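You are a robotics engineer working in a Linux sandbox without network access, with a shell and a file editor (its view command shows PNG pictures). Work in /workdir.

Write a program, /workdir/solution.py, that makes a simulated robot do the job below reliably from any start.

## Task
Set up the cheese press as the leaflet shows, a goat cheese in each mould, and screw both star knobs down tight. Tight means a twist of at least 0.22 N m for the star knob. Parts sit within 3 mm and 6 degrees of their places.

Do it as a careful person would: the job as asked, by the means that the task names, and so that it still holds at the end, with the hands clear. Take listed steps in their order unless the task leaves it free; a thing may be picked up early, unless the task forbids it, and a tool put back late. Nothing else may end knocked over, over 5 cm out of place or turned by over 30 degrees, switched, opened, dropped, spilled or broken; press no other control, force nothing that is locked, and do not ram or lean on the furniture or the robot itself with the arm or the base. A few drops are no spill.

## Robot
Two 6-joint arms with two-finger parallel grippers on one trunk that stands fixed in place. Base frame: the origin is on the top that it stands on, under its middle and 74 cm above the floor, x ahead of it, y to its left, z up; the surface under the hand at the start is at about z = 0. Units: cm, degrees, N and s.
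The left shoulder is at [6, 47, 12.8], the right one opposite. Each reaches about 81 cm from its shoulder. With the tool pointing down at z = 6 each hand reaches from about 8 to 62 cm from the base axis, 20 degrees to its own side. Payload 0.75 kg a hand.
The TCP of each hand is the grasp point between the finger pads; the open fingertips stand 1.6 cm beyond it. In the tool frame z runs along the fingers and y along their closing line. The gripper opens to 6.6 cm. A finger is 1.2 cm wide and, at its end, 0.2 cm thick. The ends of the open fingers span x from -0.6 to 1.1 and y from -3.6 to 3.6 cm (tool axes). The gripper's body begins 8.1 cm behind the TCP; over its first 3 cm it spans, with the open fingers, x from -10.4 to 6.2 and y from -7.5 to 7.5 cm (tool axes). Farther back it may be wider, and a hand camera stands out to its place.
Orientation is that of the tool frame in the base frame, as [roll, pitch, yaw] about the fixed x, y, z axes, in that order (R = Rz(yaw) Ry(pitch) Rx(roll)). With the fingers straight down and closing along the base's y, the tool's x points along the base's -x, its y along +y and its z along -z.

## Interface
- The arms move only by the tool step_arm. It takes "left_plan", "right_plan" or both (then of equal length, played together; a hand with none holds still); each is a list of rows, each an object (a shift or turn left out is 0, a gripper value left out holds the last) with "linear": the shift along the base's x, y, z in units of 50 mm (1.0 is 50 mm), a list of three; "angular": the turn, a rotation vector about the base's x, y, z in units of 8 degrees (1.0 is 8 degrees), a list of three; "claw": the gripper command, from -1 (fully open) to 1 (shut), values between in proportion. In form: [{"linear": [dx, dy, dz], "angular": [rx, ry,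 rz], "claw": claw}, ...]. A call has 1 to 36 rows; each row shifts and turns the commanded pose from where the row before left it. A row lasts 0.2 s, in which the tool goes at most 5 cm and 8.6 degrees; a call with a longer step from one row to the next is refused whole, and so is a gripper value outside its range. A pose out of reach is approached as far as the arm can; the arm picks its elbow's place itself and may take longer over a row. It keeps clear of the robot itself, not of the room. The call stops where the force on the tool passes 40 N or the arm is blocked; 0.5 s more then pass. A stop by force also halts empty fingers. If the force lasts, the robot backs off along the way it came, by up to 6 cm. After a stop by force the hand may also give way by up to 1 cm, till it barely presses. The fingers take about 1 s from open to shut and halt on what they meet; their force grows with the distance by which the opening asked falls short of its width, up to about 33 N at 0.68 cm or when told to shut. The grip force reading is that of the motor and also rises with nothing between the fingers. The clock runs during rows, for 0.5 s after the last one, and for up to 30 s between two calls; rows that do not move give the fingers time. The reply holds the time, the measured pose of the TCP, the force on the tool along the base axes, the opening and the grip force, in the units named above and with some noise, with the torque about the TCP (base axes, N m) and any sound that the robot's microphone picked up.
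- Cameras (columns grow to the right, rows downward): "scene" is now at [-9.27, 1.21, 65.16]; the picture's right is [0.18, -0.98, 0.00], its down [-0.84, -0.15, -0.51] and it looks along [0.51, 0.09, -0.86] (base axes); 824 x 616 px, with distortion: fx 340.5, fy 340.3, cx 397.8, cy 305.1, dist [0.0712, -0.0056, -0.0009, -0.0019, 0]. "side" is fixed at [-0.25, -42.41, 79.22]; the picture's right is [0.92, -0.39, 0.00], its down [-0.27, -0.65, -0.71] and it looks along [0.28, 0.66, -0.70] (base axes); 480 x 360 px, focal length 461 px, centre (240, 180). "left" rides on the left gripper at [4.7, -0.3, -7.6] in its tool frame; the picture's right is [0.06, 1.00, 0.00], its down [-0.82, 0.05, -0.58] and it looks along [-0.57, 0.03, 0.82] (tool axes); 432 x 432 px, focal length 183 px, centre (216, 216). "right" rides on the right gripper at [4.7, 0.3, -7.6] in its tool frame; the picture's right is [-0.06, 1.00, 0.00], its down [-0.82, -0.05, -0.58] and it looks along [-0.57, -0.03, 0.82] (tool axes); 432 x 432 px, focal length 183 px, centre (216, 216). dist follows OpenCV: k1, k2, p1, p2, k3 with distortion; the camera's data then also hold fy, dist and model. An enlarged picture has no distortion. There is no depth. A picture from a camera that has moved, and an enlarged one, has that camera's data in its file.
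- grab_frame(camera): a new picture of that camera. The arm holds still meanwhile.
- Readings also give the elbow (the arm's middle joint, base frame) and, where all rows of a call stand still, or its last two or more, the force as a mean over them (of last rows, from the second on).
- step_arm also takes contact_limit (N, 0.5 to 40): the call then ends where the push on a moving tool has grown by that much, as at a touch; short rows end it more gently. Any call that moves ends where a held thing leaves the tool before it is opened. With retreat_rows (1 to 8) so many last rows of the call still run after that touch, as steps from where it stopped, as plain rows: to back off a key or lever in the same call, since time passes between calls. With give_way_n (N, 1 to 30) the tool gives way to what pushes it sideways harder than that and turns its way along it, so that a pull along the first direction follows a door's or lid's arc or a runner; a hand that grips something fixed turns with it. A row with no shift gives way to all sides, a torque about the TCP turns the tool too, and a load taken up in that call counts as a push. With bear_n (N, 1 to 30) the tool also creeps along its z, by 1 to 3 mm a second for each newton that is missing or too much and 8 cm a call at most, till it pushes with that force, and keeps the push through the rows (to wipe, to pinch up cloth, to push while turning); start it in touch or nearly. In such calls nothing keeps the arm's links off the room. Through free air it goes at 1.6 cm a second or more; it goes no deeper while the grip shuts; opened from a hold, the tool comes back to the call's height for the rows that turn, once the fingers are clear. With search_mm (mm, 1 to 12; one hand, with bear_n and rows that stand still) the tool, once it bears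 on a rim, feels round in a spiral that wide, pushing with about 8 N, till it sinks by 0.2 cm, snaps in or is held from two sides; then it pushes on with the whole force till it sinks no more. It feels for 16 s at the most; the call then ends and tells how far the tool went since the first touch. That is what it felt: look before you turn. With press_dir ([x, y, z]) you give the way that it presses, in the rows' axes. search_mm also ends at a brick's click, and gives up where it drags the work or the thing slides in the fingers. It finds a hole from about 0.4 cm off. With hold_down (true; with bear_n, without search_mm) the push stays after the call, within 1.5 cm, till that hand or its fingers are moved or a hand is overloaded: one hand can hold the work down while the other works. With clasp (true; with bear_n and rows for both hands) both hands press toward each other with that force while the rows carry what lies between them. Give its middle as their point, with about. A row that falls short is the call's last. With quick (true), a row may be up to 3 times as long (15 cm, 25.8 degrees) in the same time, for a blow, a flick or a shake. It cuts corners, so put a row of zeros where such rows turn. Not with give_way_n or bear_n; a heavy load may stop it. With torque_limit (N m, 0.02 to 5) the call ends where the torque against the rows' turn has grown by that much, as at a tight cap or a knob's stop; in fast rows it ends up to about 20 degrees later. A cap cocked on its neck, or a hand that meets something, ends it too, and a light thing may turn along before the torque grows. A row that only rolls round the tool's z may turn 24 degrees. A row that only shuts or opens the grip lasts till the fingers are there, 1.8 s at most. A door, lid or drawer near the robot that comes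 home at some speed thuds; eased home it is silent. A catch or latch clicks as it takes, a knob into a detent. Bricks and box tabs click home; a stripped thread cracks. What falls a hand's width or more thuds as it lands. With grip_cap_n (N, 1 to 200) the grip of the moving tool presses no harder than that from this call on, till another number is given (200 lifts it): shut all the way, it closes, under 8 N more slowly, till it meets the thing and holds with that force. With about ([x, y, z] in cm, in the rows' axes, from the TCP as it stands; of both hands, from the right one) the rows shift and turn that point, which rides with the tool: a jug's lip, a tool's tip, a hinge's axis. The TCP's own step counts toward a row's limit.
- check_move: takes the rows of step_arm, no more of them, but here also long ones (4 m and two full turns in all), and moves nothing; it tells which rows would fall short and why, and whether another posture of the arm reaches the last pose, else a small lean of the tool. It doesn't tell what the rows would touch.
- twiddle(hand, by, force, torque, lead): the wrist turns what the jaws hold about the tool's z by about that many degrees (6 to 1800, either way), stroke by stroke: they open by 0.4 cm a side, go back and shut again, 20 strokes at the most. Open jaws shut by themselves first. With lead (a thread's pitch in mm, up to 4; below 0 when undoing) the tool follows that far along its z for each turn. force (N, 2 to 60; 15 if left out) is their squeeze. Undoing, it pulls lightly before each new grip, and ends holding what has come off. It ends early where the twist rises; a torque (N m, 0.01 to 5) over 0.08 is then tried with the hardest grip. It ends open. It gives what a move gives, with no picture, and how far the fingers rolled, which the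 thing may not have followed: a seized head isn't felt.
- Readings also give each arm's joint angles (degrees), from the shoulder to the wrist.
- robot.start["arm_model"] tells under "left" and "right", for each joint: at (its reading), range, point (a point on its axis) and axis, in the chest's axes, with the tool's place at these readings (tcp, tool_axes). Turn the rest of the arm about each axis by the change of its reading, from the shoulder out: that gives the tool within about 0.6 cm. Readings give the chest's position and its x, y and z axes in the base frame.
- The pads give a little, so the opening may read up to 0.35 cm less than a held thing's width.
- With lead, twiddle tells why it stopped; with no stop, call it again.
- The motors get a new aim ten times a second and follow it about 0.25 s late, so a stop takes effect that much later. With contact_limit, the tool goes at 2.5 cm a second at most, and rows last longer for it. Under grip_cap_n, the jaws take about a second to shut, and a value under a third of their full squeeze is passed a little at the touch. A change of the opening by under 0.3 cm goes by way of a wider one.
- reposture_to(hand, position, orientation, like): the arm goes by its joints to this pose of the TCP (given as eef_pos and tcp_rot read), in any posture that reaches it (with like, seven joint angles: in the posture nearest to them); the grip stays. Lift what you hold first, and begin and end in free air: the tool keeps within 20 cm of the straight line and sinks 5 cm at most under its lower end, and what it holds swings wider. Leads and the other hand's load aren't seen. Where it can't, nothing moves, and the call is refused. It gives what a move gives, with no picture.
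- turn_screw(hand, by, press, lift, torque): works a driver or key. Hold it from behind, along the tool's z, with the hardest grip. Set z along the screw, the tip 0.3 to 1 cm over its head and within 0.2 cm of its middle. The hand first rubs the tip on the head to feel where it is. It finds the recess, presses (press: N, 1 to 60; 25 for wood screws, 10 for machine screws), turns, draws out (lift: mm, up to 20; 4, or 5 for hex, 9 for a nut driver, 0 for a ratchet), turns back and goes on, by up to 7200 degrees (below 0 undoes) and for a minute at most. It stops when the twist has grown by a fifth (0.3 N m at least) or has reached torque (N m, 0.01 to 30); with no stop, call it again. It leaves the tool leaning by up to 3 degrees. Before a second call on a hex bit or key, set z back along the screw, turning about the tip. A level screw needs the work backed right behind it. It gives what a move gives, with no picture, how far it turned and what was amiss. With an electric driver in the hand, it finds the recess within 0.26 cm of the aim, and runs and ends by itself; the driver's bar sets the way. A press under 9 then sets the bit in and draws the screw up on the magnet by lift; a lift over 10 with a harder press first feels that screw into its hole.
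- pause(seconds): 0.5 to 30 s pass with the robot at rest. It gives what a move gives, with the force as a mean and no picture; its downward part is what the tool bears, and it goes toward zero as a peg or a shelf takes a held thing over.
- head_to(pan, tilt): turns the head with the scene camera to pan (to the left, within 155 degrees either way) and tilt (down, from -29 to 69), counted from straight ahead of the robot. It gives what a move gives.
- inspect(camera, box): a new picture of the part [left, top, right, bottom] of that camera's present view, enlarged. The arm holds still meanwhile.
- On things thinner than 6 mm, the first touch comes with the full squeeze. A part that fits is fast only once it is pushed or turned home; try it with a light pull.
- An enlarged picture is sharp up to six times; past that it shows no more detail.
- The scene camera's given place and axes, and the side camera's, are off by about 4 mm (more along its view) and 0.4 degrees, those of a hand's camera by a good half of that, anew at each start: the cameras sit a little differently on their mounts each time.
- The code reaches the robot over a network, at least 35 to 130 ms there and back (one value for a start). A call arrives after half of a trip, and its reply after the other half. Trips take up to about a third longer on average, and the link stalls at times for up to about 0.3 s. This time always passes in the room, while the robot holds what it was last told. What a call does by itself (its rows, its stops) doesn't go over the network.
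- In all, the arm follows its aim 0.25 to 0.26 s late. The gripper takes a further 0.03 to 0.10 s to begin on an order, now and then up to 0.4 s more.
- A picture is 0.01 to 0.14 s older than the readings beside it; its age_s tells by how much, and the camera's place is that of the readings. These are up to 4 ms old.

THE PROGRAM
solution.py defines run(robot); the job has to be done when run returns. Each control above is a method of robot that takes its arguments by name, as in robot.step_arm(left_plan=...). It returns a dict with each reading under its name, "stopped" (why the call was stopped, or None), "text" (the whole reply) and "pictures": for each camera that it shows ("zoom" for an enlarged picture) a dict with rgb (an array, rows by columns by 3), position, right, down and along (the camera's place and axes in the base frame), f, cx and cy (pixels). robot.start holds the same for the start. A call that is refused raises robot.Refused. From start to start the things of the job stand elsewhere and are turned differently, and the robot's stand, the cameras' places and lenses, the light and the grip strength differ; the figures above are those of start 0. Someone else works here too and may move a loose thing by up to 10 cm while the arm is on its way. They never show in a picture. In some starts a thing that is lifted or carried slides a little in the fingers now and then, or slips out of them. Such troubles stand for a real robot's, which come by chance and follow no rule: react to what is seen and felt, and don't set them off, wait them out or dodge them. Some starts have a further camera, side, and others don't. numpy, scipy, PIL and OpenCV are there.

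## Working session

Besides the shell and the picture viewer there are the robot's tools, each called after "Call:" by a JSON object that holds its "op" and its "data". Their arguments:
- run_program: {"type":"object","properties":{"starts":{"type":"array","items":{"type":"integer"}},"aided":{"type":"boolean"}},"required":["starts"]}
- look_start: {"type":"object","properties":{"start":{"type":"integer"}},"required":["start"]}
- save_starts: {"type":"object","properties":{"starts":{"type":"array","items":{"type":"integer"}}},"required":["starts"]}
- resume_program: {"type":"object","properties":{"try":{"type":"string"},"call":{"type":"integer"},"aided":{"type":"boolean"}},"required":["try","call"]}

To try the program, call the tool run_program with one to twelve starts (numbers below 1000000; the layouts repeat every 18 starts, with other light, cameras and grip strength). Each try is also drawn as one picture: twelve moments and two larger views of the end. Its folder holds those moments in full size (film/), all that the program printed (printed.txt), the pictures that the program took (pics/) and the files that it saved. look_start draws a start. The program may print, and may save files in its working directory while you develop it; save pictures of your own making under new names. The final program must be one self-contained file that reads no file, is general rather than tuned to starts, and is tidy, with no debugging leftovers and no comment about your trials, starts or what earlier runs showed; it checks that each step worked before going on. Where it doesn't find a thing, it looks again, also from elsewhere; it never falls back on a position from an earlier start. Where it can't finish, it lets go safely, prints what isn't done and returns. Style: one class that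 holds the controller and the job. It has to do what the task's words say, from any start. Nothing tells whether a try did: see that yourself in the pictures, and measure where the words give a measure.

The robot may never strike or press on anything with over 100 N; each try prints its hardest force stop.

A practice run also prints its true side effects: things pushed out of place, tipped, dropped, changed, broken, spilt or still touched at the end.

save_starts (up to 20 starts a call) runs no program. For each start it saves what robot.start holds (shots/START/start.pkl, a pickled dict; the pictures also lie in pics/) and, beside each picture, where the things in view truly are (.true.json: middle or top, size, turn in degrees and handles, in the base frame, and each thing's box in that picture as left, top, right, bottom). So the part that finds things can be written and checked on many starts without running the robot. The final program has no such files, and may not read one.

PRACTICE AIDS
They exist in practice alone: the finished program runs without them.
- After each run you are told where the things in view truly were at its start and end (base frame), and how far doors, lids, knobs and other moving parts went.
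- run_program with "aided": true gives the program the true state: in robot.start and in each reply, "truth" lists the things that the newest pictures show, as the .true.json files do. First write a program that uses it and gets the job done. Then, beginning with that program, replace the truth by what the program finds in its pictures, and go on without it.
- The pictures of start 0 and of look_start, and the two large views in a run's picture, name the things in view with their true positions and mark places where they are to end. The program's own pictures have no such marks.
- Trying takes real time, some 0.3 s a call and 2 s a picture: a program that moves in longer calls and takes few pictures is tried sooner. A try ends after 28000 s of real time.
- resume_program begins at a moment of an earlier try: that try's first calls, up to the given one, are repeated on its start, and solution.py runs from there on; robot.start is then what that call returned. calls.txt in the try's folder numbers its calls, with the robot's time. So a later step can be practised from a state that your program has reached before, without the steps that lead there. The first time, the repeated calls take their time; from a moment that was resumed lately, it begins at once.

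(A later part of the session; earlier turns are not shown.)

```bash
cd /workdir; cat runs/003*/printed.txt | cut -c1-900; ls runs/003*/pics | wc -l
```

```text
/workdir/runs/003_start2 ['.link', 'solution.py', 'printed.txt', 'pics'] True
1.2718231678009033 clock: 1.2
left_eef_pos: [34.67, 30.32, 32.95]
left_tcp_rot: [179.6, -0.9, 179.8]
left_contact_force: [-7.2, 3.7, -6.4]
left_torque: [0.02, -0.16, -0.02]
left_opening: 6.6
left_finger_force: 0.1
left_joint angles: [30.2, -1.4, 0.0, 71.9, 0.1, 110.5, 30.0]
left_elbow: [10.5, 44.4, 42.92]
right_eef_pos: [39.58, -46.92, 20.3]
right_tcp_rot: [179.9, -0.8, 179.9]
right_contact_force: [2.2, -0.3, 2.7]
right_torque: [0.0, 0.22, -0.01]
right_opening: 6.6
right_finger_force: 0.2
right_joint angles: [0.1, -3.7, 0.0, 99.2, 0.1, 85.4, 0.1]
right_elbow: [10.0, -46.98, 43.1]
left joints allow a turn about the tool's z of: [200.0, -140.0]
chest position: [-0.0, -0.02, 12.81]
chest axes: [[1.0, 0.0, 0.0], [0.0, 1.0, 0.0], [0.0, 0.0, 1.0]]
head pan, tilt: [26.0, 59.0] dict_keys(['stopped', 'text', 'clock', 'left_eef_pos', 'left_tcp_rot', 'left_contact_force', 'left_torque', 'left_opening', 'left_finger_force', 'left_joint angles', 'left_elbow', 'right_eef_pos', 'right_tcp_rot', 'right_contact_force', 'right_torque', 'right_opening', 'right_finger_force', 'right_joint angles', 'right_elbow', "left joints allow a turn about the tool's z of", 'chest position', 'chest axes', 'head pan, tilt', 'truth', 'pictures']) dict_keys([])
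0 1 2.0 [34.75, 30.27, 32.93] [179.6, -0.9, 179.9] [-8.0, 3.7, -7.8] [30.2, -1.2, 0.0, 71.7, 0.1, 110.5, 30.1] 6.6 0.0 None
0 1 2.8 [34.75, 30.26, 32.94] [179.6, -0.9, 179.9] [-5.8, 3.7, -6.6] [30.2, -1.2, 0.0, 71.7, 0.1, 110.5, 30.1] 6.6 0.0 None
0 1 3.6 [34.87, 30.21, 32.98] [179.6, -0.9, 179.9] [-6.9, 1.7, -6.0] [30.1, -0.9, 0.0, 71.3, 0.1, 110.7, 30.1] 6.6 0.0 None
0 1 4.4 [34.97, 30.19, 32.96] [179.5, -1.0, 179.9] [-7.9, 3.5, -7.1] [30.1, -0.7, 0.0, 71.1, 0.1, 110.7, 30.0] 6.6 0.1 None
0 1 5.2 [35.06, 30.21, 33.02] [179.6, -0.9, 180.0] [-7.1, 4.3, -8.6] [30.0, -0.6, 0.0, 70.8, 0.1, 110.8, 29.9] 6.6 0.1 None
0 1 6.0 [35.16, 30.19, 33.02] [179.6, -0.9, 179.9] [-7.6, 4.4, -6.1] [29.9, -0.4, 0.0, 70.6, 0.1, 110.8, 29.9] 6.6 0.0 None
0 -1 6.9 [35.19, 30.26, 33.09] [179.6, -0.9, 180.0] [-3.2, 2.5, -3.2] [29.8, -0.3, 0.0, 70.4, 0.1, 110.9, 29.8] 6.6 0.0 None
0 -1 7.7 [35.19, 30.26, 33.09] [179.6, -0.9, 180.0] [2.1, -0.5, 1.7] [29.8, -0.3, 0.0, 70.4, 0.1, 110.9, 29.8] 6.6 0.1 None
0 -1 8.5 [35.19, 30.26, 33.08] [179.6, -0.9, 180.0] [3.5, -1.3, 3.7] [29.8, -0.3, 0.0, 70.4, 0.1, 110.9, 29.8] 6.6 0.0 None
0 -1 9.3 [35.18, 30.26, 33.08] [179.6, -0.9, 180.0] [3.1, -2.3, 3.5] [29.8, -0.3, 0.0, 70.4, 0.1, 110.9, 29.8] 6.6 0.1 None
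0 -1 10.1 [35.13, 30.21, 32.99] [179.5, -1.0, 180.0] [7.3, -2.9, 6.5] [29.9, -0.3, 0.0, 70.6, 0.1, 110.9, 29.9] 6.6 0.1 None
0 -1 10.9 [35.09, 30.18, 32.96] [179.5, -1.1, 180.0] [7.7, -4.1, 6.5] [30.0, -0.4, 0.0, 70.7, 0.1, 110.9, 29.9] 6.6 0.0 None
0 -1 11.7 [34.93, 30.19, 32.79] [179.3, -1.3, 180.0] [9.0, -5.4, 5.7] [30.1, -0.5, 0.0, 71.2, 0.1, 110.8, 30.1] 6.6 0.0 None
0 -1 12.5 [34.92, 30.19, 32.78] [179.3, -1.3, 180.0] [9.2, -5.5, 7.0] [30.1, -0.5, 0.0, 71.3, 0.1, 110.8, 30.1] 6.6 0.0 None
1 1 13.3 [34.89, 30.21, 32.82] [179.4, -1.3, 180.0] [8.6, -4.4, 6.6] [30.1, -0.6, 0.0, 71.3, 0.1, 110.8, 30.1] 6.6 0.0 None
1 1 14.1 [34.8, 30.27, 32.8] [179.3, -1.3, 180.0] [10.2, -5.3, 5.6] [30.1, -0.9, 0.0, 71.7, 0.1, 110.8, 30.0] 6.6 0.0 None
1 1 14.9 [34.79, 30.32, 32.77] [179.3, -1.3, 179.9] [8.4, -5.1, 6.8] [30.0, -1.0, 0.0, 71.8, 0.1, 110.7, 30.0] 6.6 0.1 None
1 1 15.7 [34.8, 30.37, 32.77] [179.3, -1.3, 180.0] [7.1, -5.2, 4.0] [30.0, -1.0, 0.0, 71.9, 0.1, 110.7, 29.9] 6.6 0.1 None
1 1 16.5 [34.78, 30.49, 32.85] [179.4, -1.2, -180.0] [8.6, -5.4, 7.7] [29.8, -1.2, 0.0, 72.0, 0.1, 110.7, 29.7] 6.6 0.2 None
1 1 17.3 [34.77, 30.56, 32.83] [179.4, -1.3, -180.0] [8.1, -6.1, 7.6] [29.7, -1.2, 0.0, 72.0, 0.1, 110.7, 29.6] 6.6 0.1 None
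1 -1 18.1 [34.77, 30.59, 32.83] [179.4, -1.3, -180.0] [5.2, -3.3, 3.2] [29.6, -1.2, 0.0, 72.0, 0.1, 110.7, 29.6] 6.6 0.0 None
1 -1 18.9 [34.77, 30.59, 32.84] [179.4, -1.3, -180.0] [3.1, -2.6, -0.3] [29.6, -1.2, 0.0, 72.0, 0.1, 110.7, 29.6] 6.6 0.0 None
1 -1 19.7 [34.72, 30.5, 32.84] [179.4, -1.3, -180.0] [1.8, -0.4, -1.2] [29.8, -1.3, 0.0, 72.0, 0.1, 110.7, 29.8] 6.6 0.1 None
1 -1 20.6 [34.69, 30.43, 32.84] [179.4, -1.3, -180.0] [-3.5, 1.8, -5.8] [30.0, -1.3, 0.0, 72.0, 0.1, 110.7, 29.9] 6.6 0.1 None
1 -1 21.4 [34.62, 30.36, 32.86] [179.4, -1.2, 180.0] [-0.2, -0.1, -2.2] [30.1, -1.3, 0.0, 72.0, 0.1, 110.7, 30.0] 6.6 0.0 None
1 -1 22.1 [34.59, 30.27, 32.88] [179.4, -1.2, 180.0] [-0.6, 0.2, -3.0] [30.2, -1.3, 0.0, 72.0, 0.1, 110.7, 30.2] 6.6 0.1 None
1 -1 23.0 [34.55, 30.23, 32.89] [179.4, -1.2, 179.9] [-5.1, 3.6, -6.9] [30.4, -1.3, 0.0, 71.9, 0.1, 110.7, 30.3] 6.6 0.1 None
1 -1 23.8 [34.54, 30.16, 32.95] [179.5, -1.1, 179.9] [-5.5, 3.7, -6.4] [30.5, -1.3, 0.0, 71.8, 0.1, 110.7, 30.4] 6.6 0.0 None
2 1 24.6 [34.54, 30.11, 33.08] [179.6, -0.9, 179.9] [-7.2, 3.8, -7.7] [30.5, -1.3, 0.0, 71.5, 0.1, 110.8, 30.5] 6.6 0.1 None
2 1 25.4 [34.52, 30.11, 33.09] [179.5, -1.0, 179.9] [-6.2, 3.7, -7.3] [30.5, -1.3, 0.0, 71.5, 0.1, 110.9, 30.5] 6.6 0.0 None
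2 1 26.2 [34.5, 30.14, 33.23] [179.6, -0.9, 179.9] [-6.9, 4.5, -6.4] [30.5, -1.3, 0.0, 71.2, 0.1, 111.1, 30.5] 6.6 0.0 None
2 1 27.0 [34.53, 30.12, 33.44] [179.6, -0.9, 179.9] [-6.4, 5.2, -7.1] [30.5, -1.1, 0.0, 70.6, 0.1, 111.5, 30.5] 6.6 0.1 None
2 1 27.8 [34.5, 30.13, 33.47] [179.6, -0.9, 179.9] [-7.5, 3.0, -7.3] [30.5, -1.1, 0.0, 70.5, 0.1, 111.6, 30.5] 6.6 0.1 None
2 1 28.6 [34.48, 30.16, 33.62] [179.6, -0.9, 179.9] [-7.0, 3.3, -8.2] [30.5, -1.1, 0.0, 70.2, 0.1, 111.9, 30.5] 6.6 0.1 None
2 -1 29.4 [34.49, 30.15, 33.62] [179.6, -0.9, 179.9] [-5.7, 3.7, -6.3] [30.5, -1.0, 0.0, 70.2, 0.1, 111.9, 30.5] 6.6 0.1 None
2 -1 30.2 [34.49, 30.14, 33.62] [179.6, -0.9, 179.9] [-4.1, 2.5, -1.6] [30.5, -1.0, 0.0, 70.2, 0.1, 111.9, 30.5] 6.6 0.0 None
2 -1 31.0 [34.51, 30.06, 33.62] [179.7, -0.7, 179.9] [1.4, -1.3, 2.7] [30.7, -1.0, 0.0, 70.2, 0.1, 111.6, 30.6] 6.6 0.1 None
2 -1 31.8 [34.58, 30.03, 33.43] [179.7, -0.7, 179.9] [3.5, -2.0, 6.0] [30.7, -1.0, 0.0, 70.6, 0.1, 111.3, 30.6] 6.6 0.0 None
2 -1 32.6 [34.6, 30.01, 33.4] [179.7, -0.7, 179.9] [3.4, -2.0, 5.6] [30.7, -1.0, 0.0, 70.6, 0.1, 111.2, 30.6] 6.6 0.0 None
2 -1 33.5 [34.61, 29.98, 33.27] [179.7, -0.7, 179.9] [3.5, -1.7, 5.8] [30.7, -1.0, 0.0, 70.9, 0.1, 111.0, 30.6] 6.6 0.1 None
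2 -1 34.2 [34.64, 29.97, 33.06] [179.6, -0.8, 179.9] [4.2, -3.4, 5.4] [30.7, -1.0, 0.0, 71.3, 0.1, 110.7, 30.6] 6.6 0.1 None
2 -1 35.1 [34.65, 29.96, 32.87] [179.5, -1.0, 179.9] [6.4, -3.5, 5.2] [30.7, -1.0, 0.0, 71.7, 0.1, 110.5, 30.6] 6.6 0.0 None
39.71466636657715
pause 37.7 [34.63, 29.97, 32.84] [179.5, -1.0, 179.9] [4.6, -3.3, 5.5] [30.7, -1.1, 0.0, 71.8, 0.1, 110.4, 30.6] 6.6 0.0 None
zero 38.5 [34.63, 29.97, 32.84] [179.5, -1.0, 179.9] [5.2, -2.6, 5.4] [30.7, -1.1, 0.0, 71.8, 0.1, 110.4, 30.6] 6.6 0.2 None
down 39.7 [34.55, 30.04, 20.89] [179.3, -1.3, 179.9] [8.5, -4.7, 1.1] [30.6, -4.0, 0.0, 98.4, 0.1, 87.1, 30.5] 6.6 0.0 None
claw 40.9 [34.55, 30.11, 20.71] [179.3, -1.2, 179.9] [6.6, -4.3, 2.0] [30.6, -4.1, 0.0, 98.9, 0.0, 86.7, 30.5] 3.3 0.0 None
claw 41.9 [34.55, 30.15, 20.71] [179.2, -1.2, 179.9] [5.7, -3.6, 1.2] [30.6, -4.2, 0.0, 98.9, -0.1, 86.7, 30.5] 1.69 0.0 None
claw 42.9 [34.57, 30.1, 20.78] [179.4, -0.9, 179.8] [4.1, -2.5, 1.3] [30.6, -4.3, 0.0, 98.9, 0.0, 86.5, 30.4] 0.0 16.2 None
0.8941166400909424 taken dict_keys(['stopped', 'text', 'taken', 'truth', 'pictures'])
1.646033763885498 2.00 times; it has an f, cx and cy of its own
2.245554208755493 6.00 times; it has an f, cx and cy of its own
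2.9316928386688232 1.88 times; it has an f, cx and cy of its own
3.5279760360717773 1.00 times; it has an f, cx and cy of its own
4.607051372528076 clock: 44.7
left_eef_pos: [34.55, 30.12, 20.78]
left_tcp_rot: [179.4, -1.0, 179.8]
left_contact_force: [3.5, -2.9, 0.3]
left_torque: [-0.03, -0.18, 0.02]
left_opening: 0.0
left_finger_force: 16.8
left_joint angles: [30.6, -4.3, 0.0, 98.9, 0.0, 86.6, 30.4]
left_elbow: [9.2, 45.09, 43.21]
right_eef_pos: [39.57, -46.94, 20.27]
right_tcp_rot: [179.9, -0.7, 179.9]
right_contact_force: [0.2, -0.5, 0.8]
right_torque: [-0.02, -0.01, -0.02]
right_opening: 6.6
right_finger_force: 0.1
right_joint angles: [0.0, -3.8, 0.0, 99.3, 0.1, 85.2, 0.1]
right_elbow: [10.0, -46.98, 43.1]
chest position: [-0.0, -0.02, 12.81]
chest axes: [[1.0, 0.0, 0.0], [0.0, 1.0, 0.0], [0.0, 0.0, 1.0]]
head pan, tilt: [15.0, 55.0] dict_keys([])
{'stopped': None, 'text': 'left hand would fall short: row 1, 2 (row 1: the arm is stretched; short by 21.6 cm and 0.0 degrees; no clear posture reaches the last pose from here)', 'left hand would fall short': 'row 1, 2 (row 1: the arm is stretched; short by 21.6 cm and 0.0 degrees; no clear posture reaches the last pose from here)', 'truth': [{'name': 'press base', 'centre': [17.2, 5.8, 9.4], 'size': [32.0, 11.0, 18.7], 'yaw': -80.0, 'tilt': 0, 'foot_top_z': [0.0, 18.7]}, {'name': 'drain plate', 'centre': [33.3, -4.4, 1.5], 'size': [22.0, 6.2, 3.0], 'yaw': -85.0, 'tilt': 0, 'foot_top_z': [0.0, 3.0]}, {'name': 'cheese mould', 'centre': [15.6, 30.3, 2.8], 'size': [5.2, 5.2, 5.6], 'yaw': -112.0, 'tilt': 0, 'foot_top_z': [0.0, 5.6]}, {'name': 'goat cheese', 'centre': [26.9, 35.2, 3.1], 'size': [4.3, 4.3, 3.8], 'yaw': -87.0, 'tilt': 0, 'foot_top_z': [1.2, 5.0]}, {'name': 'follower', 'centre'
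18
```

```bash
cd /workdir
cat > solution.py <<'E'
import numpy as np, time, os, pickle
from scipy.spatial.transform import Rotation as Rot
def run(robot):
    log=[]
    st={'r':robot.start}
    def pose(h):
        r=st['r']; return np.array(r[h+'_eef_pos']), Rot.from_euler('xyz',r[h+'_tcp_rot'],degrees=True)
    def rows(h,p,R):
        p0,R0=pose(h); d=np.array(p)-p0; w=(R*R0.inv()).as_rotvec(degrees=True)
        n=int(max(1,np.ceil(np.linalg.norm(d)/3.5),np.ceil(np.linalg.norm(w)/8)))
        return [{'linear':(d/5/n).tolist(),'angular':(w/8/n).tolist()}]*n
    def go(h,p,yaw,tx=0,ty=0):
        R=Rot.from_euler('xyz',[tx,ty,0],degrees=True)*Rot.from_euler('xyz',[180,0,180+yaw],degrees=True)
        st['r']=robot.step_arm(**{h+'_plan':rows(h,p,R)})
        if st['r']['stopped']: print(st['r']['stopped'])
    def shot(cam,box):
        r=robot.inspect(camera=cam,box=box) if box else robot.grab_frame(camera=cam)
        pic=list(r['pictures'].values())[0]
        log.append(dict(cam=cam,box=box,pic=pic,read={k:v for k,v in st['r'].items() if k not in('pictures','truth','text')},truth=r.get('truth')))
    for box in ([230,170,500,372],[390,200,660,402],[340,270,610,472],[340,280,470,400],[470,320,600,440],[250,180,420,310],[400,200,520,310],[465,270,615,370]):
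        shot('scene',box)
    P=[([30,35,24],0),([33,38,14],0),([33,38,14],-40),([33,38,14],40),([35,30,22],-80),([38,15,14],-45),([38,15,14],0),([38,5,14],-30),([36,0,25],-50),
       ([28,8,25],-50),([20,19,24],-60),([20,19,24],-90),([20,19,24],-20),([20,19,24],20),([19,5,24],-80),([19,5,24],-40),([19,5,24],0),([19,-6,25],-60),([19,-6,25],-100),([19,-6,25],0),([19,5,24],-80),([19,5,14],-80),([19,5,24],-80),([22,30,25],-30),([26,44,16],0),([26,44,30],0)]
    for p,y in P:
        go('left',p,y); shot('left',[20,0,412,392] and [0,0,432,432])
        if p==[20,19,24] and y==-60: shot('scene',[200,60,520,400])
    go('left',[30,45,28],0)
    go('right',[35,-20,25],0)
    P=[([36,-5,24],0),([38,-5,14],0),([38,-5,14],40),([38,-5,14],80),([38,10,14],50),([38,10,25],50),([25,10,25],60),([20,19,25],70),([19,5,24],80),([19,5,24],40),([19,5,24],0),([19,-7,24],0),([19,-7,24],45),([19,-7,24],90),([19,-7,24],125),([25,-20,24],60)]
    for p,y in P:
        go('right',p,y); shot('right',[0,0,432,432])
        if p==[19,-7,24] and y==45: shot('scene',[460,100,780,440])
    pickle.dump(dict(log=log,start={k:v for k,v in robot.start.items() if k!='pictures'}),open('log.pkl','wb'))
    print('\n'*1500)
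E
```

```text
(no output)
```

Call:
{"op": "run_program", "data": {"starts": [2,20], "aided": true}}

```text
start 2: the program ran to its end; ended at 79 s after 96 calls; force stops 0; side effects: none; picture: runs/004_start2/film.png
truly, at the start (base frame, cm): press base middle [17.2, 5.8, 9.4], turned -80.0 degrees; drain plate middle [33.3, -4.4, 1.5], turned -85.0 degrees; cheese mould middle [15.6, 30.3, 2.8], turned -112.0 degrees; goat cheese middle [26.9, 35.2, 3.1], turned -87.0 degrees; follower middle [20.3, 46.5, 2.0], turned -92.0 degrees; cheese mould middle [28.0, 26.6, 2.8], turned -90.0 degrees; goat cheese middle [34.9, 35.7, 3.1], turned -87.0 degrees; follower middle [30.2, 47.5, 2.0], turned -96.0 degrees; cheese mould middle [37.6, 26.1, 2.8], turned -86.0 degrees; goat cheese middle [42.9, 36.1, 3.1], turned -87.0 degrees; follower middle [37.4, 47.7, 2.0], turned -67.0 degrees; press bar middle [46.2, 5.4, 0.8], turned -89.0 degrees; spring collar middle [40.8, -9.3, 0.4], turned -109.0 degrees; spring collar middle [40.7, 3.2, 0.4], turned -69.0 degrees; spring middle [37.9, 14.8, 1.8], turned -103.0 degrees; spring collar middle [40.9, -3.5, 0.4], turned -90.0 degrees
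truly, at the end (base frame, cm): press base middle [17.2, 5.8, 9.4], turned -80.0 degrees; drain plate middle [33.3, -4.4, 1.5], turned -85.0 degrees; cheese mould middle [15.6, 30.3, 2.8], turned -112.0 degrees; goat cheese middle [26.9, 35.2, 3.1], turned -87.0 degrees; follower middle [20.3, 46.5, 2.0], turned -92.0 degrees; cheese mould middle [28.0, 26.6, 2.8], turned -90.0 degrees; goat cheese middle [34.9, 35.7, 3.1], turned -87.0 degrees; follower middle [30.2, 47.5, 2.0], turned -96.0 degrees; cheese mould middle [37.6, 26.1, 2.8], turned -86.0 degrees; goat cheese middle [42.9, 36.1, 3.1], turned -87.0 degrees; follower middle [37.4, 47.7, 2.0], turned -67.0 degrees; press bar middle [46.2, 5.4, 0.8], turned -89.0 degrees; spring collar middle [40.8, -9.3, 0.4], turned -109.0 degrees; spring collar middle [40.7, 3.2, 0.4], turned -69.0 degrees; spring middle [37.9, 14.8, 1.8], turned -103.0 degrees; spring collar middle [40.9, -3.5, 0.4], turned -90.0 degrees

start 20: the program ran to its end; ended at 61 s after 96 calls; force stops 0; side effects: none; picture: runs/004_start20/film.png
truly, at the start (base frame, cm): press base middle [17.2, 5.8, 9.4], turned -80.0 degrees; drain plate middle [33.3, -4.4, 1.5], turned -85.0 degrees; cheese mould middle [15.6, 30.3, 2.8], turned -112.0 degrees; goat cheese middle [26.9, 35.2, 3.1], turned -87.0 degrees; follower middle [20.4, 46.5, 2.0], turned -92.0 degrees; cheese mould middle [28.0, 26.6, 2.8], turned -90.0 degrees; goat cheese middle [34.9, 35.7, 3.1], turned -87.0 degrees; follower middle [30.2, 47.5, 2.0], turned -96.0 degrees; cheese mould middle [37.6, 26.1, 2.8], turned -86.0 degrees; goat cheese middle [42.9, 36.1, 3.1], turned -87.0 degrees; follower middle [37.4, 47.7, 2.0], turned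 -67.0 degrees; press bar middle [46.2, 5.4, 0.8], turned -89.0 degrees; spring collar middle [40.8, -9.3, 0.4], turned -109.0 degrees; spring collar middle [40.7, 3.1, 0.4], turned -70.0 degrees; spring middle [37.9, 14.8, 1.8], turned -103.0 degrees; spring collar middle [40.9, -3.5, 0.4], turned -90.0 degrees
truly, at the end (base frame, cm): press base middle [17.2, 5.8, 9.4], turned -80.0 degrees; drain plate middle [33.3, -4.4, 1.5], turned -85.0 degrees; cheese mould middle [15.6, 30.3, 2.8], turned -112.0 degrees; goat cheese middle [26.9, 35.2, 3.1], turned -87.0 degrees; follower middle [20.4, 46.5, 2.0], turned -92.0 degrees; cheese mould middle [28.0, 26.6, 2.8], turned -90.0 degrees; goat cheese middle [34.9, 35.7, 3.1], turned -87.0 degrees; follower middle [30.2, 47.5, 2.0], turned -96.0 degrees; cheese mould middle [37.6, 26.1, 2.8], turned -86.0 degrees; goat cheese middle [42.9, 36.1, 3.1], turned -87.0 degrees; follower middle [37.4, 47.7, 2.0], turned -67.0 degrees; press bar middle [46.2, 5.4, 0.8], turned -89.0 degrees; spring collar middle [40.8, -9.3, 0.4], turned -109.0 degrees; spring collar middle [40.7, 3.1, 0.4], turned -70.0 degrees; spring middle [37.9, 14.8, 1.8], turned -103.0 degrees; spring collar middle [40.9, -3.5, 0.4], turned -90.0 degrees
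```

```bash
cd /workdir; ls -la --time-style=full-iso runs/00[45]*/log.pkl runs/00[45]*/solution.py; cat runs/00[45]*/printed.txt | grep . | head
```

```text
-rw-r--r-- 1 agent agent 38861030 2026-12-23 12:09:03.444303196 +0000 runs/004_start2/log.pkl
-rw-r--r-- 1 agent agent     2438 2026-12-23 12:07:16.380786806 +0000 runs/004_start2/solution.py
-rw-r--r-- 1 agent agent 38863164 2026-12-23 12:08:52.896303670 +0000 runs/004_start20/log.pkl
-rw-r--r-- 1 agent agent     2438 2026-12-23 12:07:17.403334074 +0000 runs/004_start20/solution.py
```

```bash
cd /workdir; df -h . | tail -1; cat > mont.py <<'E'
import numpy as np, cv2
def mont(imgs, cols, path, w=None, labels=None):
    if w: imgs=[cv2.resize(i,(w,int(i.shape[0]*w/i.shape[1])),interpolation=cv2.INTER_AREA if i.shape[1]>w else cv2.INTER_CUBIC) for i in imgs]
    H=max(i.shape[0] for i in imgs); W=max(i.shape[1] for i in imgs)
    rows=(len(imgs)+cols-1)//cols
    M=np.zeros((H*rows,W*cols,3),np.uint8)
    for k,i in enumerate(imgs):
        i=np.ascontiguousarray(np.clip(i,0,255).astype(np.uint8)).copy()
        if labels is not None: cv2.putText(i,str(labels[k]),(3,14),0,0.5,(255,0,255),1,cv2.LINE_AA)
        M[k//cols*H:k//cols*H+i.shape[0],k%cols*W:k%cols*W+i.shape[1]]=i
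    cv2.imwrite(path,M[...,::-1])
E
python3 -c "
import pickle
from mont import *
L=pickle.load(open('runs/004_start20/log.pkl','rb'))['log']
print([(i,l['cam'][0]) for i,l in enumerate(L)])
print(L[9]['pic']['rgb'].shape, L[9]['pic']['f'],L[9]['pic']['cx'])
I=[9,13,18,19,20,30,37,48]
mont([L[i]['pic']['rgb'] for i in I],4,'pics/a.png',w=420,labels=I)
names=set()
for l in L:
    for t in l['truth']:
        if t['name'] not in names: names.add(t['name']); print(t)
"
```

```text
/dev/vda        252G  1.6G   80G   2% /
[(0, 's'), (1, 's'), (2, 's'), (3, 's'), (4, 's'), (5, 's'), (6, 's'), (7, 's'), (8, 'l'), (9, 'l'), (10, 'l'), (11, 'l'), (12, 'l'), (13, 'l'), (14, 'l'), (15, 'l'), (16, 'l'), (17, 'l'), (18, 'l'), (19, 's'), (20, 'l'), (21, 'l'), (22, 'l'), (23, 'l'), (24, 'l'), (25, 'l'), (26, 'l'), (27, 'l'), (28, 'l'), (29, 'l'), (30, 'l'), (31, 'l'), (32, 'l'), (33, 'l'), (34, 'l'), (35, 'r'), (36, 'r'), (37, 'r'), (38, 'r'), (39, 'r'), (40, 'r'), (41, 'r'), (42, 'r'), (43, 'r'), (44, 'r'), (45, 'r'), (46, 'r'), (47, 'r'), (48, 's'), (49, 'r'), (50, 'r'), (51, 'r')]
(432, 432, 3) 183.0 216.0
{'name': 'press base', 'centre': [17.2, 5.8, 9.4], 'size': [32.0, 11.0, 18.7], 'yaw': -80.0, 'tilt': 0, 'foot_top_z': [0.0, 18.7]}
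{'name': 'drain plate', 'centre': [33.3, -4.4, 1.5], 'size': [22.0, 6.2, 3.0], 'yaw': -85.0, 'tilt': 0, 'foot_top_z': [0.0, 3.0]}
{'name': 'cheese mould', 'centre': [15.6, 30.3, 2.8], 'size': [5.2, 5.2, 5.6], 'yaw': -112.0, 'tilt': 0, 'foot_top_z': [0.0, 5.6]}
{'name': 'goat cheese', 'centre': [26.9, 35.2, 3.1], 'size': [4.3, 4.3, 3.8], 'yaw': -87.0, 'tilt': 0, 'foot_top_z': [1.2, 5.0]}
{'name': 'follower', 'centre': [20.4, 46.5, 2.0], 'size': [4.4, 4.4, 4.0], 'yaw': -92.0, 'tilt': 0, 'foot_top_z': [0.0, 4.0]}
{'name': 'press bar', 'centre': [46.2, 5.4, 0.8], 'size': [31.0, 3.4, 1.6], 'yaw': -89.0, 'tilt': 0, 'foot_top_z': [0.0, 1.6]}
{'name': 'spring collar', 'centre': [40.8, -9.3, 0.4], 'size': [2.8, 2.8, 0.8], 'yaw': -109.0, 'tilt': 0, 'foot_top_z': [0.0, 0.8]}
{'name': 'spring', 'centre': [37.9, 14.8, 1.8], 'size': [1.9, 1.9, 3.6], 'yaw': -103.0, 'tilt': 0, 'foot_top_z': [0.0, 3.6]}
```

View /workdir/pics/a.png

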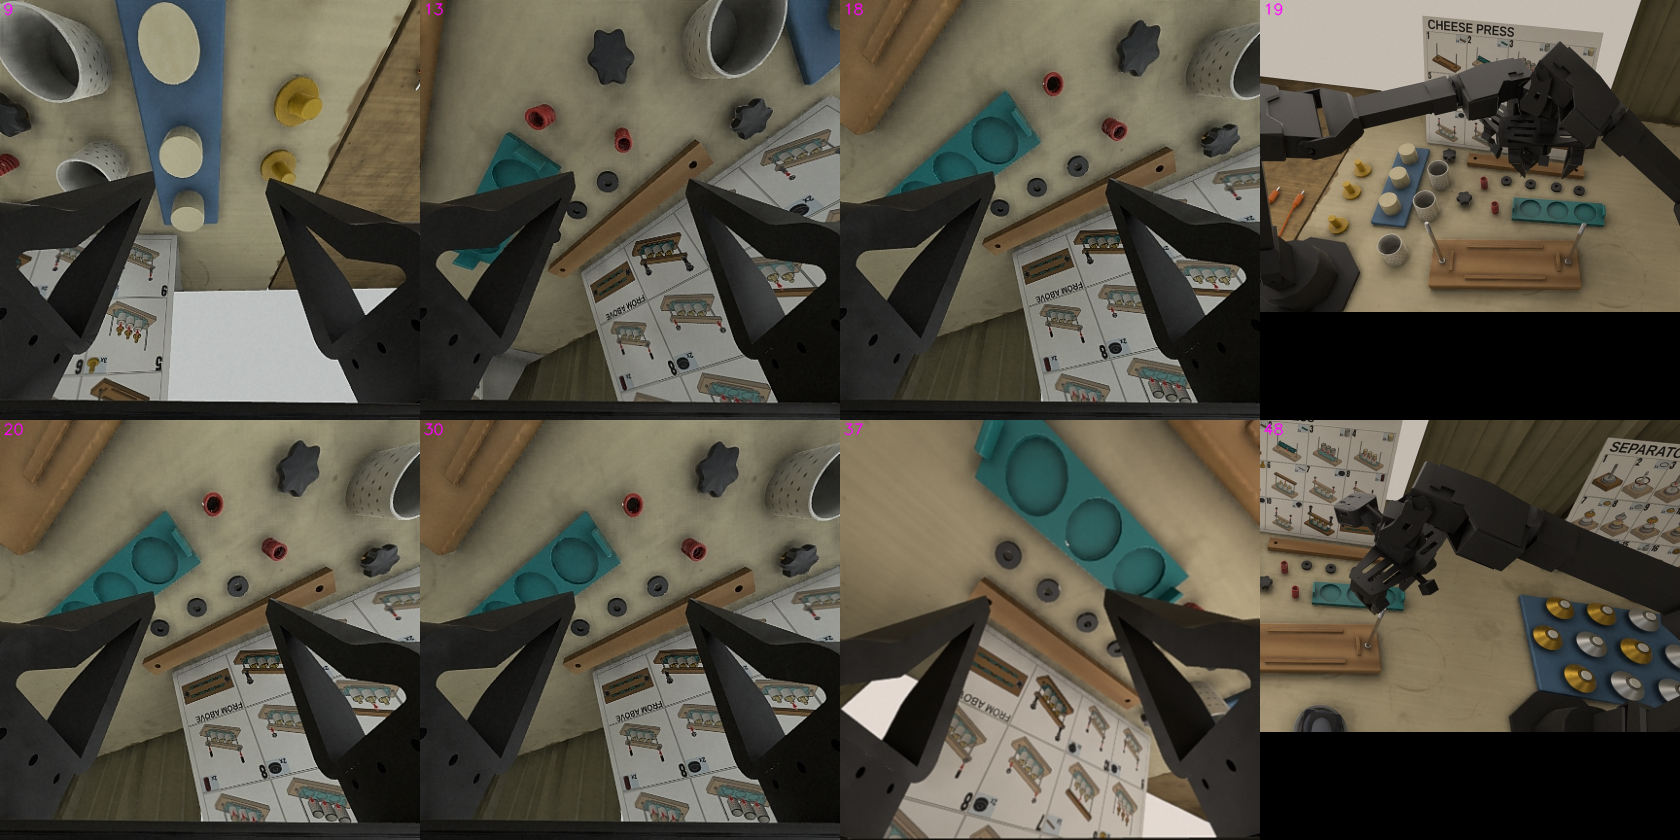

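```bash
cd /workdir; cat > vis0.py <<'E'
import numpy as np, cv2
from scipy.spatial.transform import Rotation as Rot
def cam_of(pic):
    R=np.array([pic['right'],pic['down'],pic['along']],float)
    u,_,vt=np.linalg.svd(R)
    return dict(R=u@vt,p=np.array(pic['position'],float),f=pic['f'],cx=pic['cx']-0.5,cy=pic['cy']-0.5,img=pic['rgb'])
def proj(c,P):
    q=(np.asarray(P,float)-c['p'])@c['R'].T
    return q[...,:2]/q[...,2:]*c['f']+[c['cx'],c['cy']]
def ray(c,uv):
    uv=np.asarray(uv,float)
    return np.concatenate([(uv-[c['cx'],c['cy']])/c['f'],np.ones(uv.shape[:-1]+(1,))],-1)@c['R']
def onz(c,uv,z):
    d=ray(c,uv); return c['p']+d*((z-c['p'][2])/d[...,2:])
def ortho(c,x0,y0,yaw,z,L,W,s):
    """plan view on plane z; columns along the long axis"""
    a=np.radians(yaw); u=np.array([np.cos(a),np.sin(a),0]); v=np.array([-np.sin(a),np.cos(a),0])
    U,V=np.meshgrid((np.arange(int(L*s))+.5)/s-L/2,W/2-(np.arange(int(W*s))+.5)/s)
    P=np.array([x0,y0,z])+U[...,None]*u+V[...,None]*v
    m=proj(c,P).astype(np.float32)
    return cv2.remap(c['img'],m[...,0],m[...,1],cv2.INTER_CUBIC)
E
python3 -c "
import pickle
from mont import *
from vis0 import *
L=pickle.load(open('runs/004_start2/log.pkl','rb'))['log']
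I=[18,20,21,23,24,26,27,29,46,47,49,50]
mont([L[i]['pic']['rgb'] for i in I],4,'pics/a.png',w=420,labels=I)
for i in range(8,52): 
    h={'l':'left','r':'right'}.get(L[i]['cam'][0])
    if h: print(i,L[i]['read'][h+'_eef_pos'],L[i]['read'][h+'_tcp_rot'],L[i]['read'][h+'_joint angles'])
" | sed -n '1~3p'
```

```text
8 [30.08, 34.98, 24.09] [179.7, -0.5, -179.9] [26.6, -16.6, 0.0, 105.0, 0.0, 92.2, 26.6]
11 [32.73, 38.2, 13.68] [179.3, -0.3, -140.5] [18.3, -11.2, 0.0, 120.1, -0.1, 71.8, 57.8]
14 [38.33, 14.83, 13.94] [179.3, 0.6, -179.9] [45.2, 20.4, 0.0, 79.0, -0.9, 80.6, 45.5]
17 [28.13, 7.53, 24.6] [179.8, -0.6, 130.1] [60.7, 20.4, 0.0, 58.6, 0.0, 101.7, 10.8]
21 [19.82, 19.09, 23.97] [179.6, 0.0, 159.6] [63.8, -8.8, 0.0, 97.7, -0.2, 91.5, 43.4]
24 [19.09, 4.84, 23.7] [179.1, -0.4, 139.6] [73.0, 17.5, 0.0, 64.7, -0.6, 98.6, 32.5]
27 [18.9, -2.54, 25.24] [-179.3, -0.2, 134.7] [75.1, 44.7, 0.0, 14.8, 0.8, 120.5, 30.2]
30 [18.94, 5.35, 14.16] [-179.8, -0.3, 99.9] [72.7, 16.6, 0.0, 84.4, 0.1, 79.4, -7.5]
33 [25.53, 44.45, 16.14] [179.9, 0.3, -179.6] [7.6, -30.0, 0.0, 130.9, -0.2, 78.9, 8.1]
36 [37.76, -4.74, 13.06] [-179.1, -0.4, 179.8] [53.2, 38.2, 0.0, 51.2, -0.2, 91.6, 53.3]
39 [37.89, -0.37, 15.69] [179.5, 1.7, -108.5] [55.3, 52.9, 0.0, 18.6, 1.0, 107.0, -16.0]
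42 [37.29, -0.04, 15.28] [179.2, 0.9, -109.5] [56.0, 54.5, 0.0, 16.3, 1.0, 108.6, -14.3]
45 [23.72, 3.44, 20.99] [-179.3, -0.3, -122.3] [70.9, 50.7, 0.0, 12.0, -0.7, 117.8, 12.8]
49 [19.0, -7.07, 24.02] [178.7, 0.2, -90.1] [71.4, 12.4, 0.0, 71.6, 1.3, 96.4, -18.4]
```

View /workdir/pics/a.png

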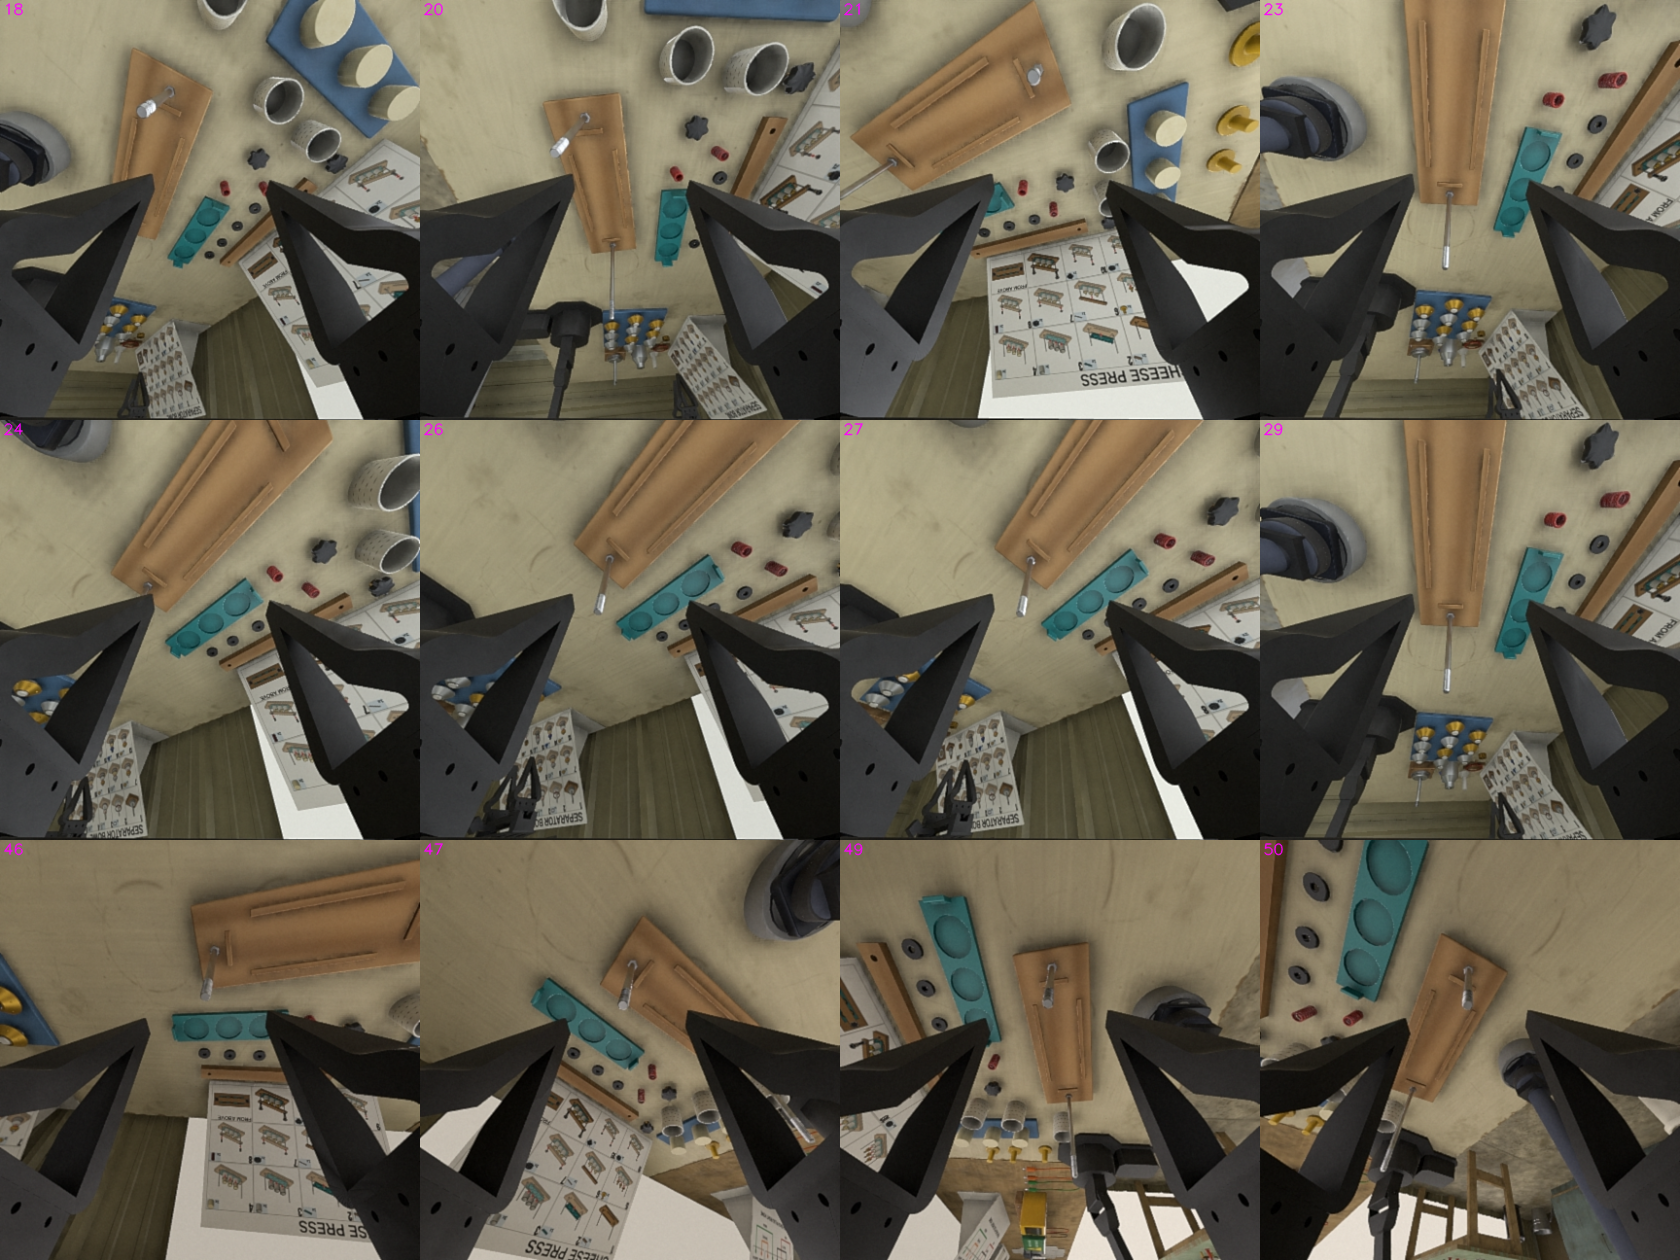

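```bash
cd /workdir; cat >> vis0.py <<'E'
def circ(c,r,z,n=48,a0=0,a1=360):
    a=np.radians(np.linspace(a0,a1,n,endpoint=False)+(a1-a0)/n/2)
    P=np.stack([c[0]+r*np.cos(a),c[1]+r*np.sin(a),np.full(n,z)],1); T=np.stack([-np.sin(a),np.cos(a),0*a],1)
    return P,T
def line(a,b,n=12,m=0.08):
    a=np.array(a,float);b=np.array(b,float); t=np.linspace(m,1-m,n)[:,None]
    return a+(b-a)*t, np.tile((b-a)/np.linalg.norm(b-a),(n,1))
def near(cam,c,r,z,n=20,span=80,far=False):
    a=np.degrees(np.arctan2(cam['p'][1]-c[1],cam['p'][0]-c[0]))+180*far
    return circ(c,r,z,n,a-span,a+span)
def sil(cam,c,r,z0,z1,n=8):
    d=cam['p'][:2]-np.array(c[:2]); a=np.arctan2(d[1],d[0]); b=np.arccos(r/np.linalg.norm(d))
    o=[line([c[0]+r*np.cos(a+s*b),c[1]+r*np.sin(a+s*b),z0],[c[0]+r*np.cos(a+s*b),c[1]+r*np.sin(a+s*b),z1],n) for s in(1,-1)]
    return cat(o)
def cat(o): return np.concatenate([a for a,b in o]),np.concatenate([b for a,b in o])
def search(cam,P,T,reach):
    if 'sm' not in cam: cam['sm']=cv2.GaussianBlur(cam['img'].astype(np.float32),(0,0),0.7)
    uv=proj(cam,P); t=proj(cam,P+T*1e-3)-uv; t/=np.linalg.norm(t,axis=1,keepdims=True)+1e-12; n=np.stack([t[:,1],-t[:,0]],1)
    s=np.arange(-reach-1,reach+1.01,0.5)
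    m=(uv[:,None]+s[None,:,None]*n[:,None]).astype(np.float32)
    prof=sum(cv2.remap(cam['sm'],m[...,0]+np.float32(k*t[:,:1]),m[...,1]+np.float32(k*t[:,1:]),cv2.INTER_CUBIC) for k in(-1,0,1))/3
    g=np.linalg.norm(prof[:,2:]-prof[:,:-2],axis=2); s=s[1:-1]
    pk=(g[:,1:-1]>=g[:,2:])&(g[:,1:-1]>=g[:,:-2])
    sc=g[:,1:-1]*pk*np.exp(-0.5*(s[1:-1]/reach)**2); k=sc.argmax(1)+1; i=np.arange(len(k))
    a,b,c=g[i,k-1],g[i,k],g[i,k+1]
    d=s[k]+0.25*(a-c)/np.minimum(a-2*b+c,-1e-6)
    H,W=cam['img'].shape[:2]
    ok=(sc.max(1)>3)&(uv[:,0]>3)&(uv[:,0]<W-4)&(uv[:,1]>3)&(uv[:,1]<H-4)&((P-cam['p'])@cam['R'][2]>1)
    return uv+np.clip(d,-reach,reach)[:,None]*n,n,ok
from scipy.optimize import least_squares
def fit(fn,x,reaches=(6,4,2.5,2),prior=None,scale=0.4):
    """fn(x)-> list of (cam,P,T)"""
    x=np.array(x,float); x0=x.copy()
    for R in reaches:
        M=[search(c,P,T,R) for c,P,T in fn(x)]
        def res(y):
            r=[(((proj(c,P)-m)*n).sum(1))[ok] for (c,P,T),(m,n,ok) in zip(fn(y),M)]
            if prior is not None: r.append((y-x0)/prior*0.3)
            return np.concatenate(r)
        o=least_squares(res,x,loss='cauchy',f_scale=max(scale,R/5),max_nfev=25); x=o.x
    return x,o.fun
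def draw(cam,P,img=None,k=1,col=(255,0,255)):
    if img is None: img=cv2.resize(cam['img'],None,fx=k,fy=k,interpolation=cv2.INTER_CUBIC)
    for u,v in (proj(cam,P)+.5)*k-.5:
        if abs(u)<5000 and abs(v)<5000: cv2.circle(img,(int(u*16),int(v*16)),10,col,-1,cv2.LINE_AA,4)
    return img
E
python3 -c "
import pickle
from mont import *
from vis0 import *
L=pickle.load(open('runs/004_start2/log.pkl','rb'))['log']
C=[cam_of(l['pic']) for l in L[:8]]
def grid(im,s):
    im=im.copy()
    for x in np.arange(0,im.shape[1],s): im[:6,int(x)]=255; im[im.shape[0]//2-3:im.shape[0]//2+3,int(x)]=255
    return im
a=ortho(C[2],17.2,5.8,-80,2.0,34,13,45); b=ortho(C[7],33.3,-4.4,-85,0.9,34,8,45)
mont([grid(a,45),grid(b,45)],1,'pics/a.png')
"
```

```text
(no output)
```

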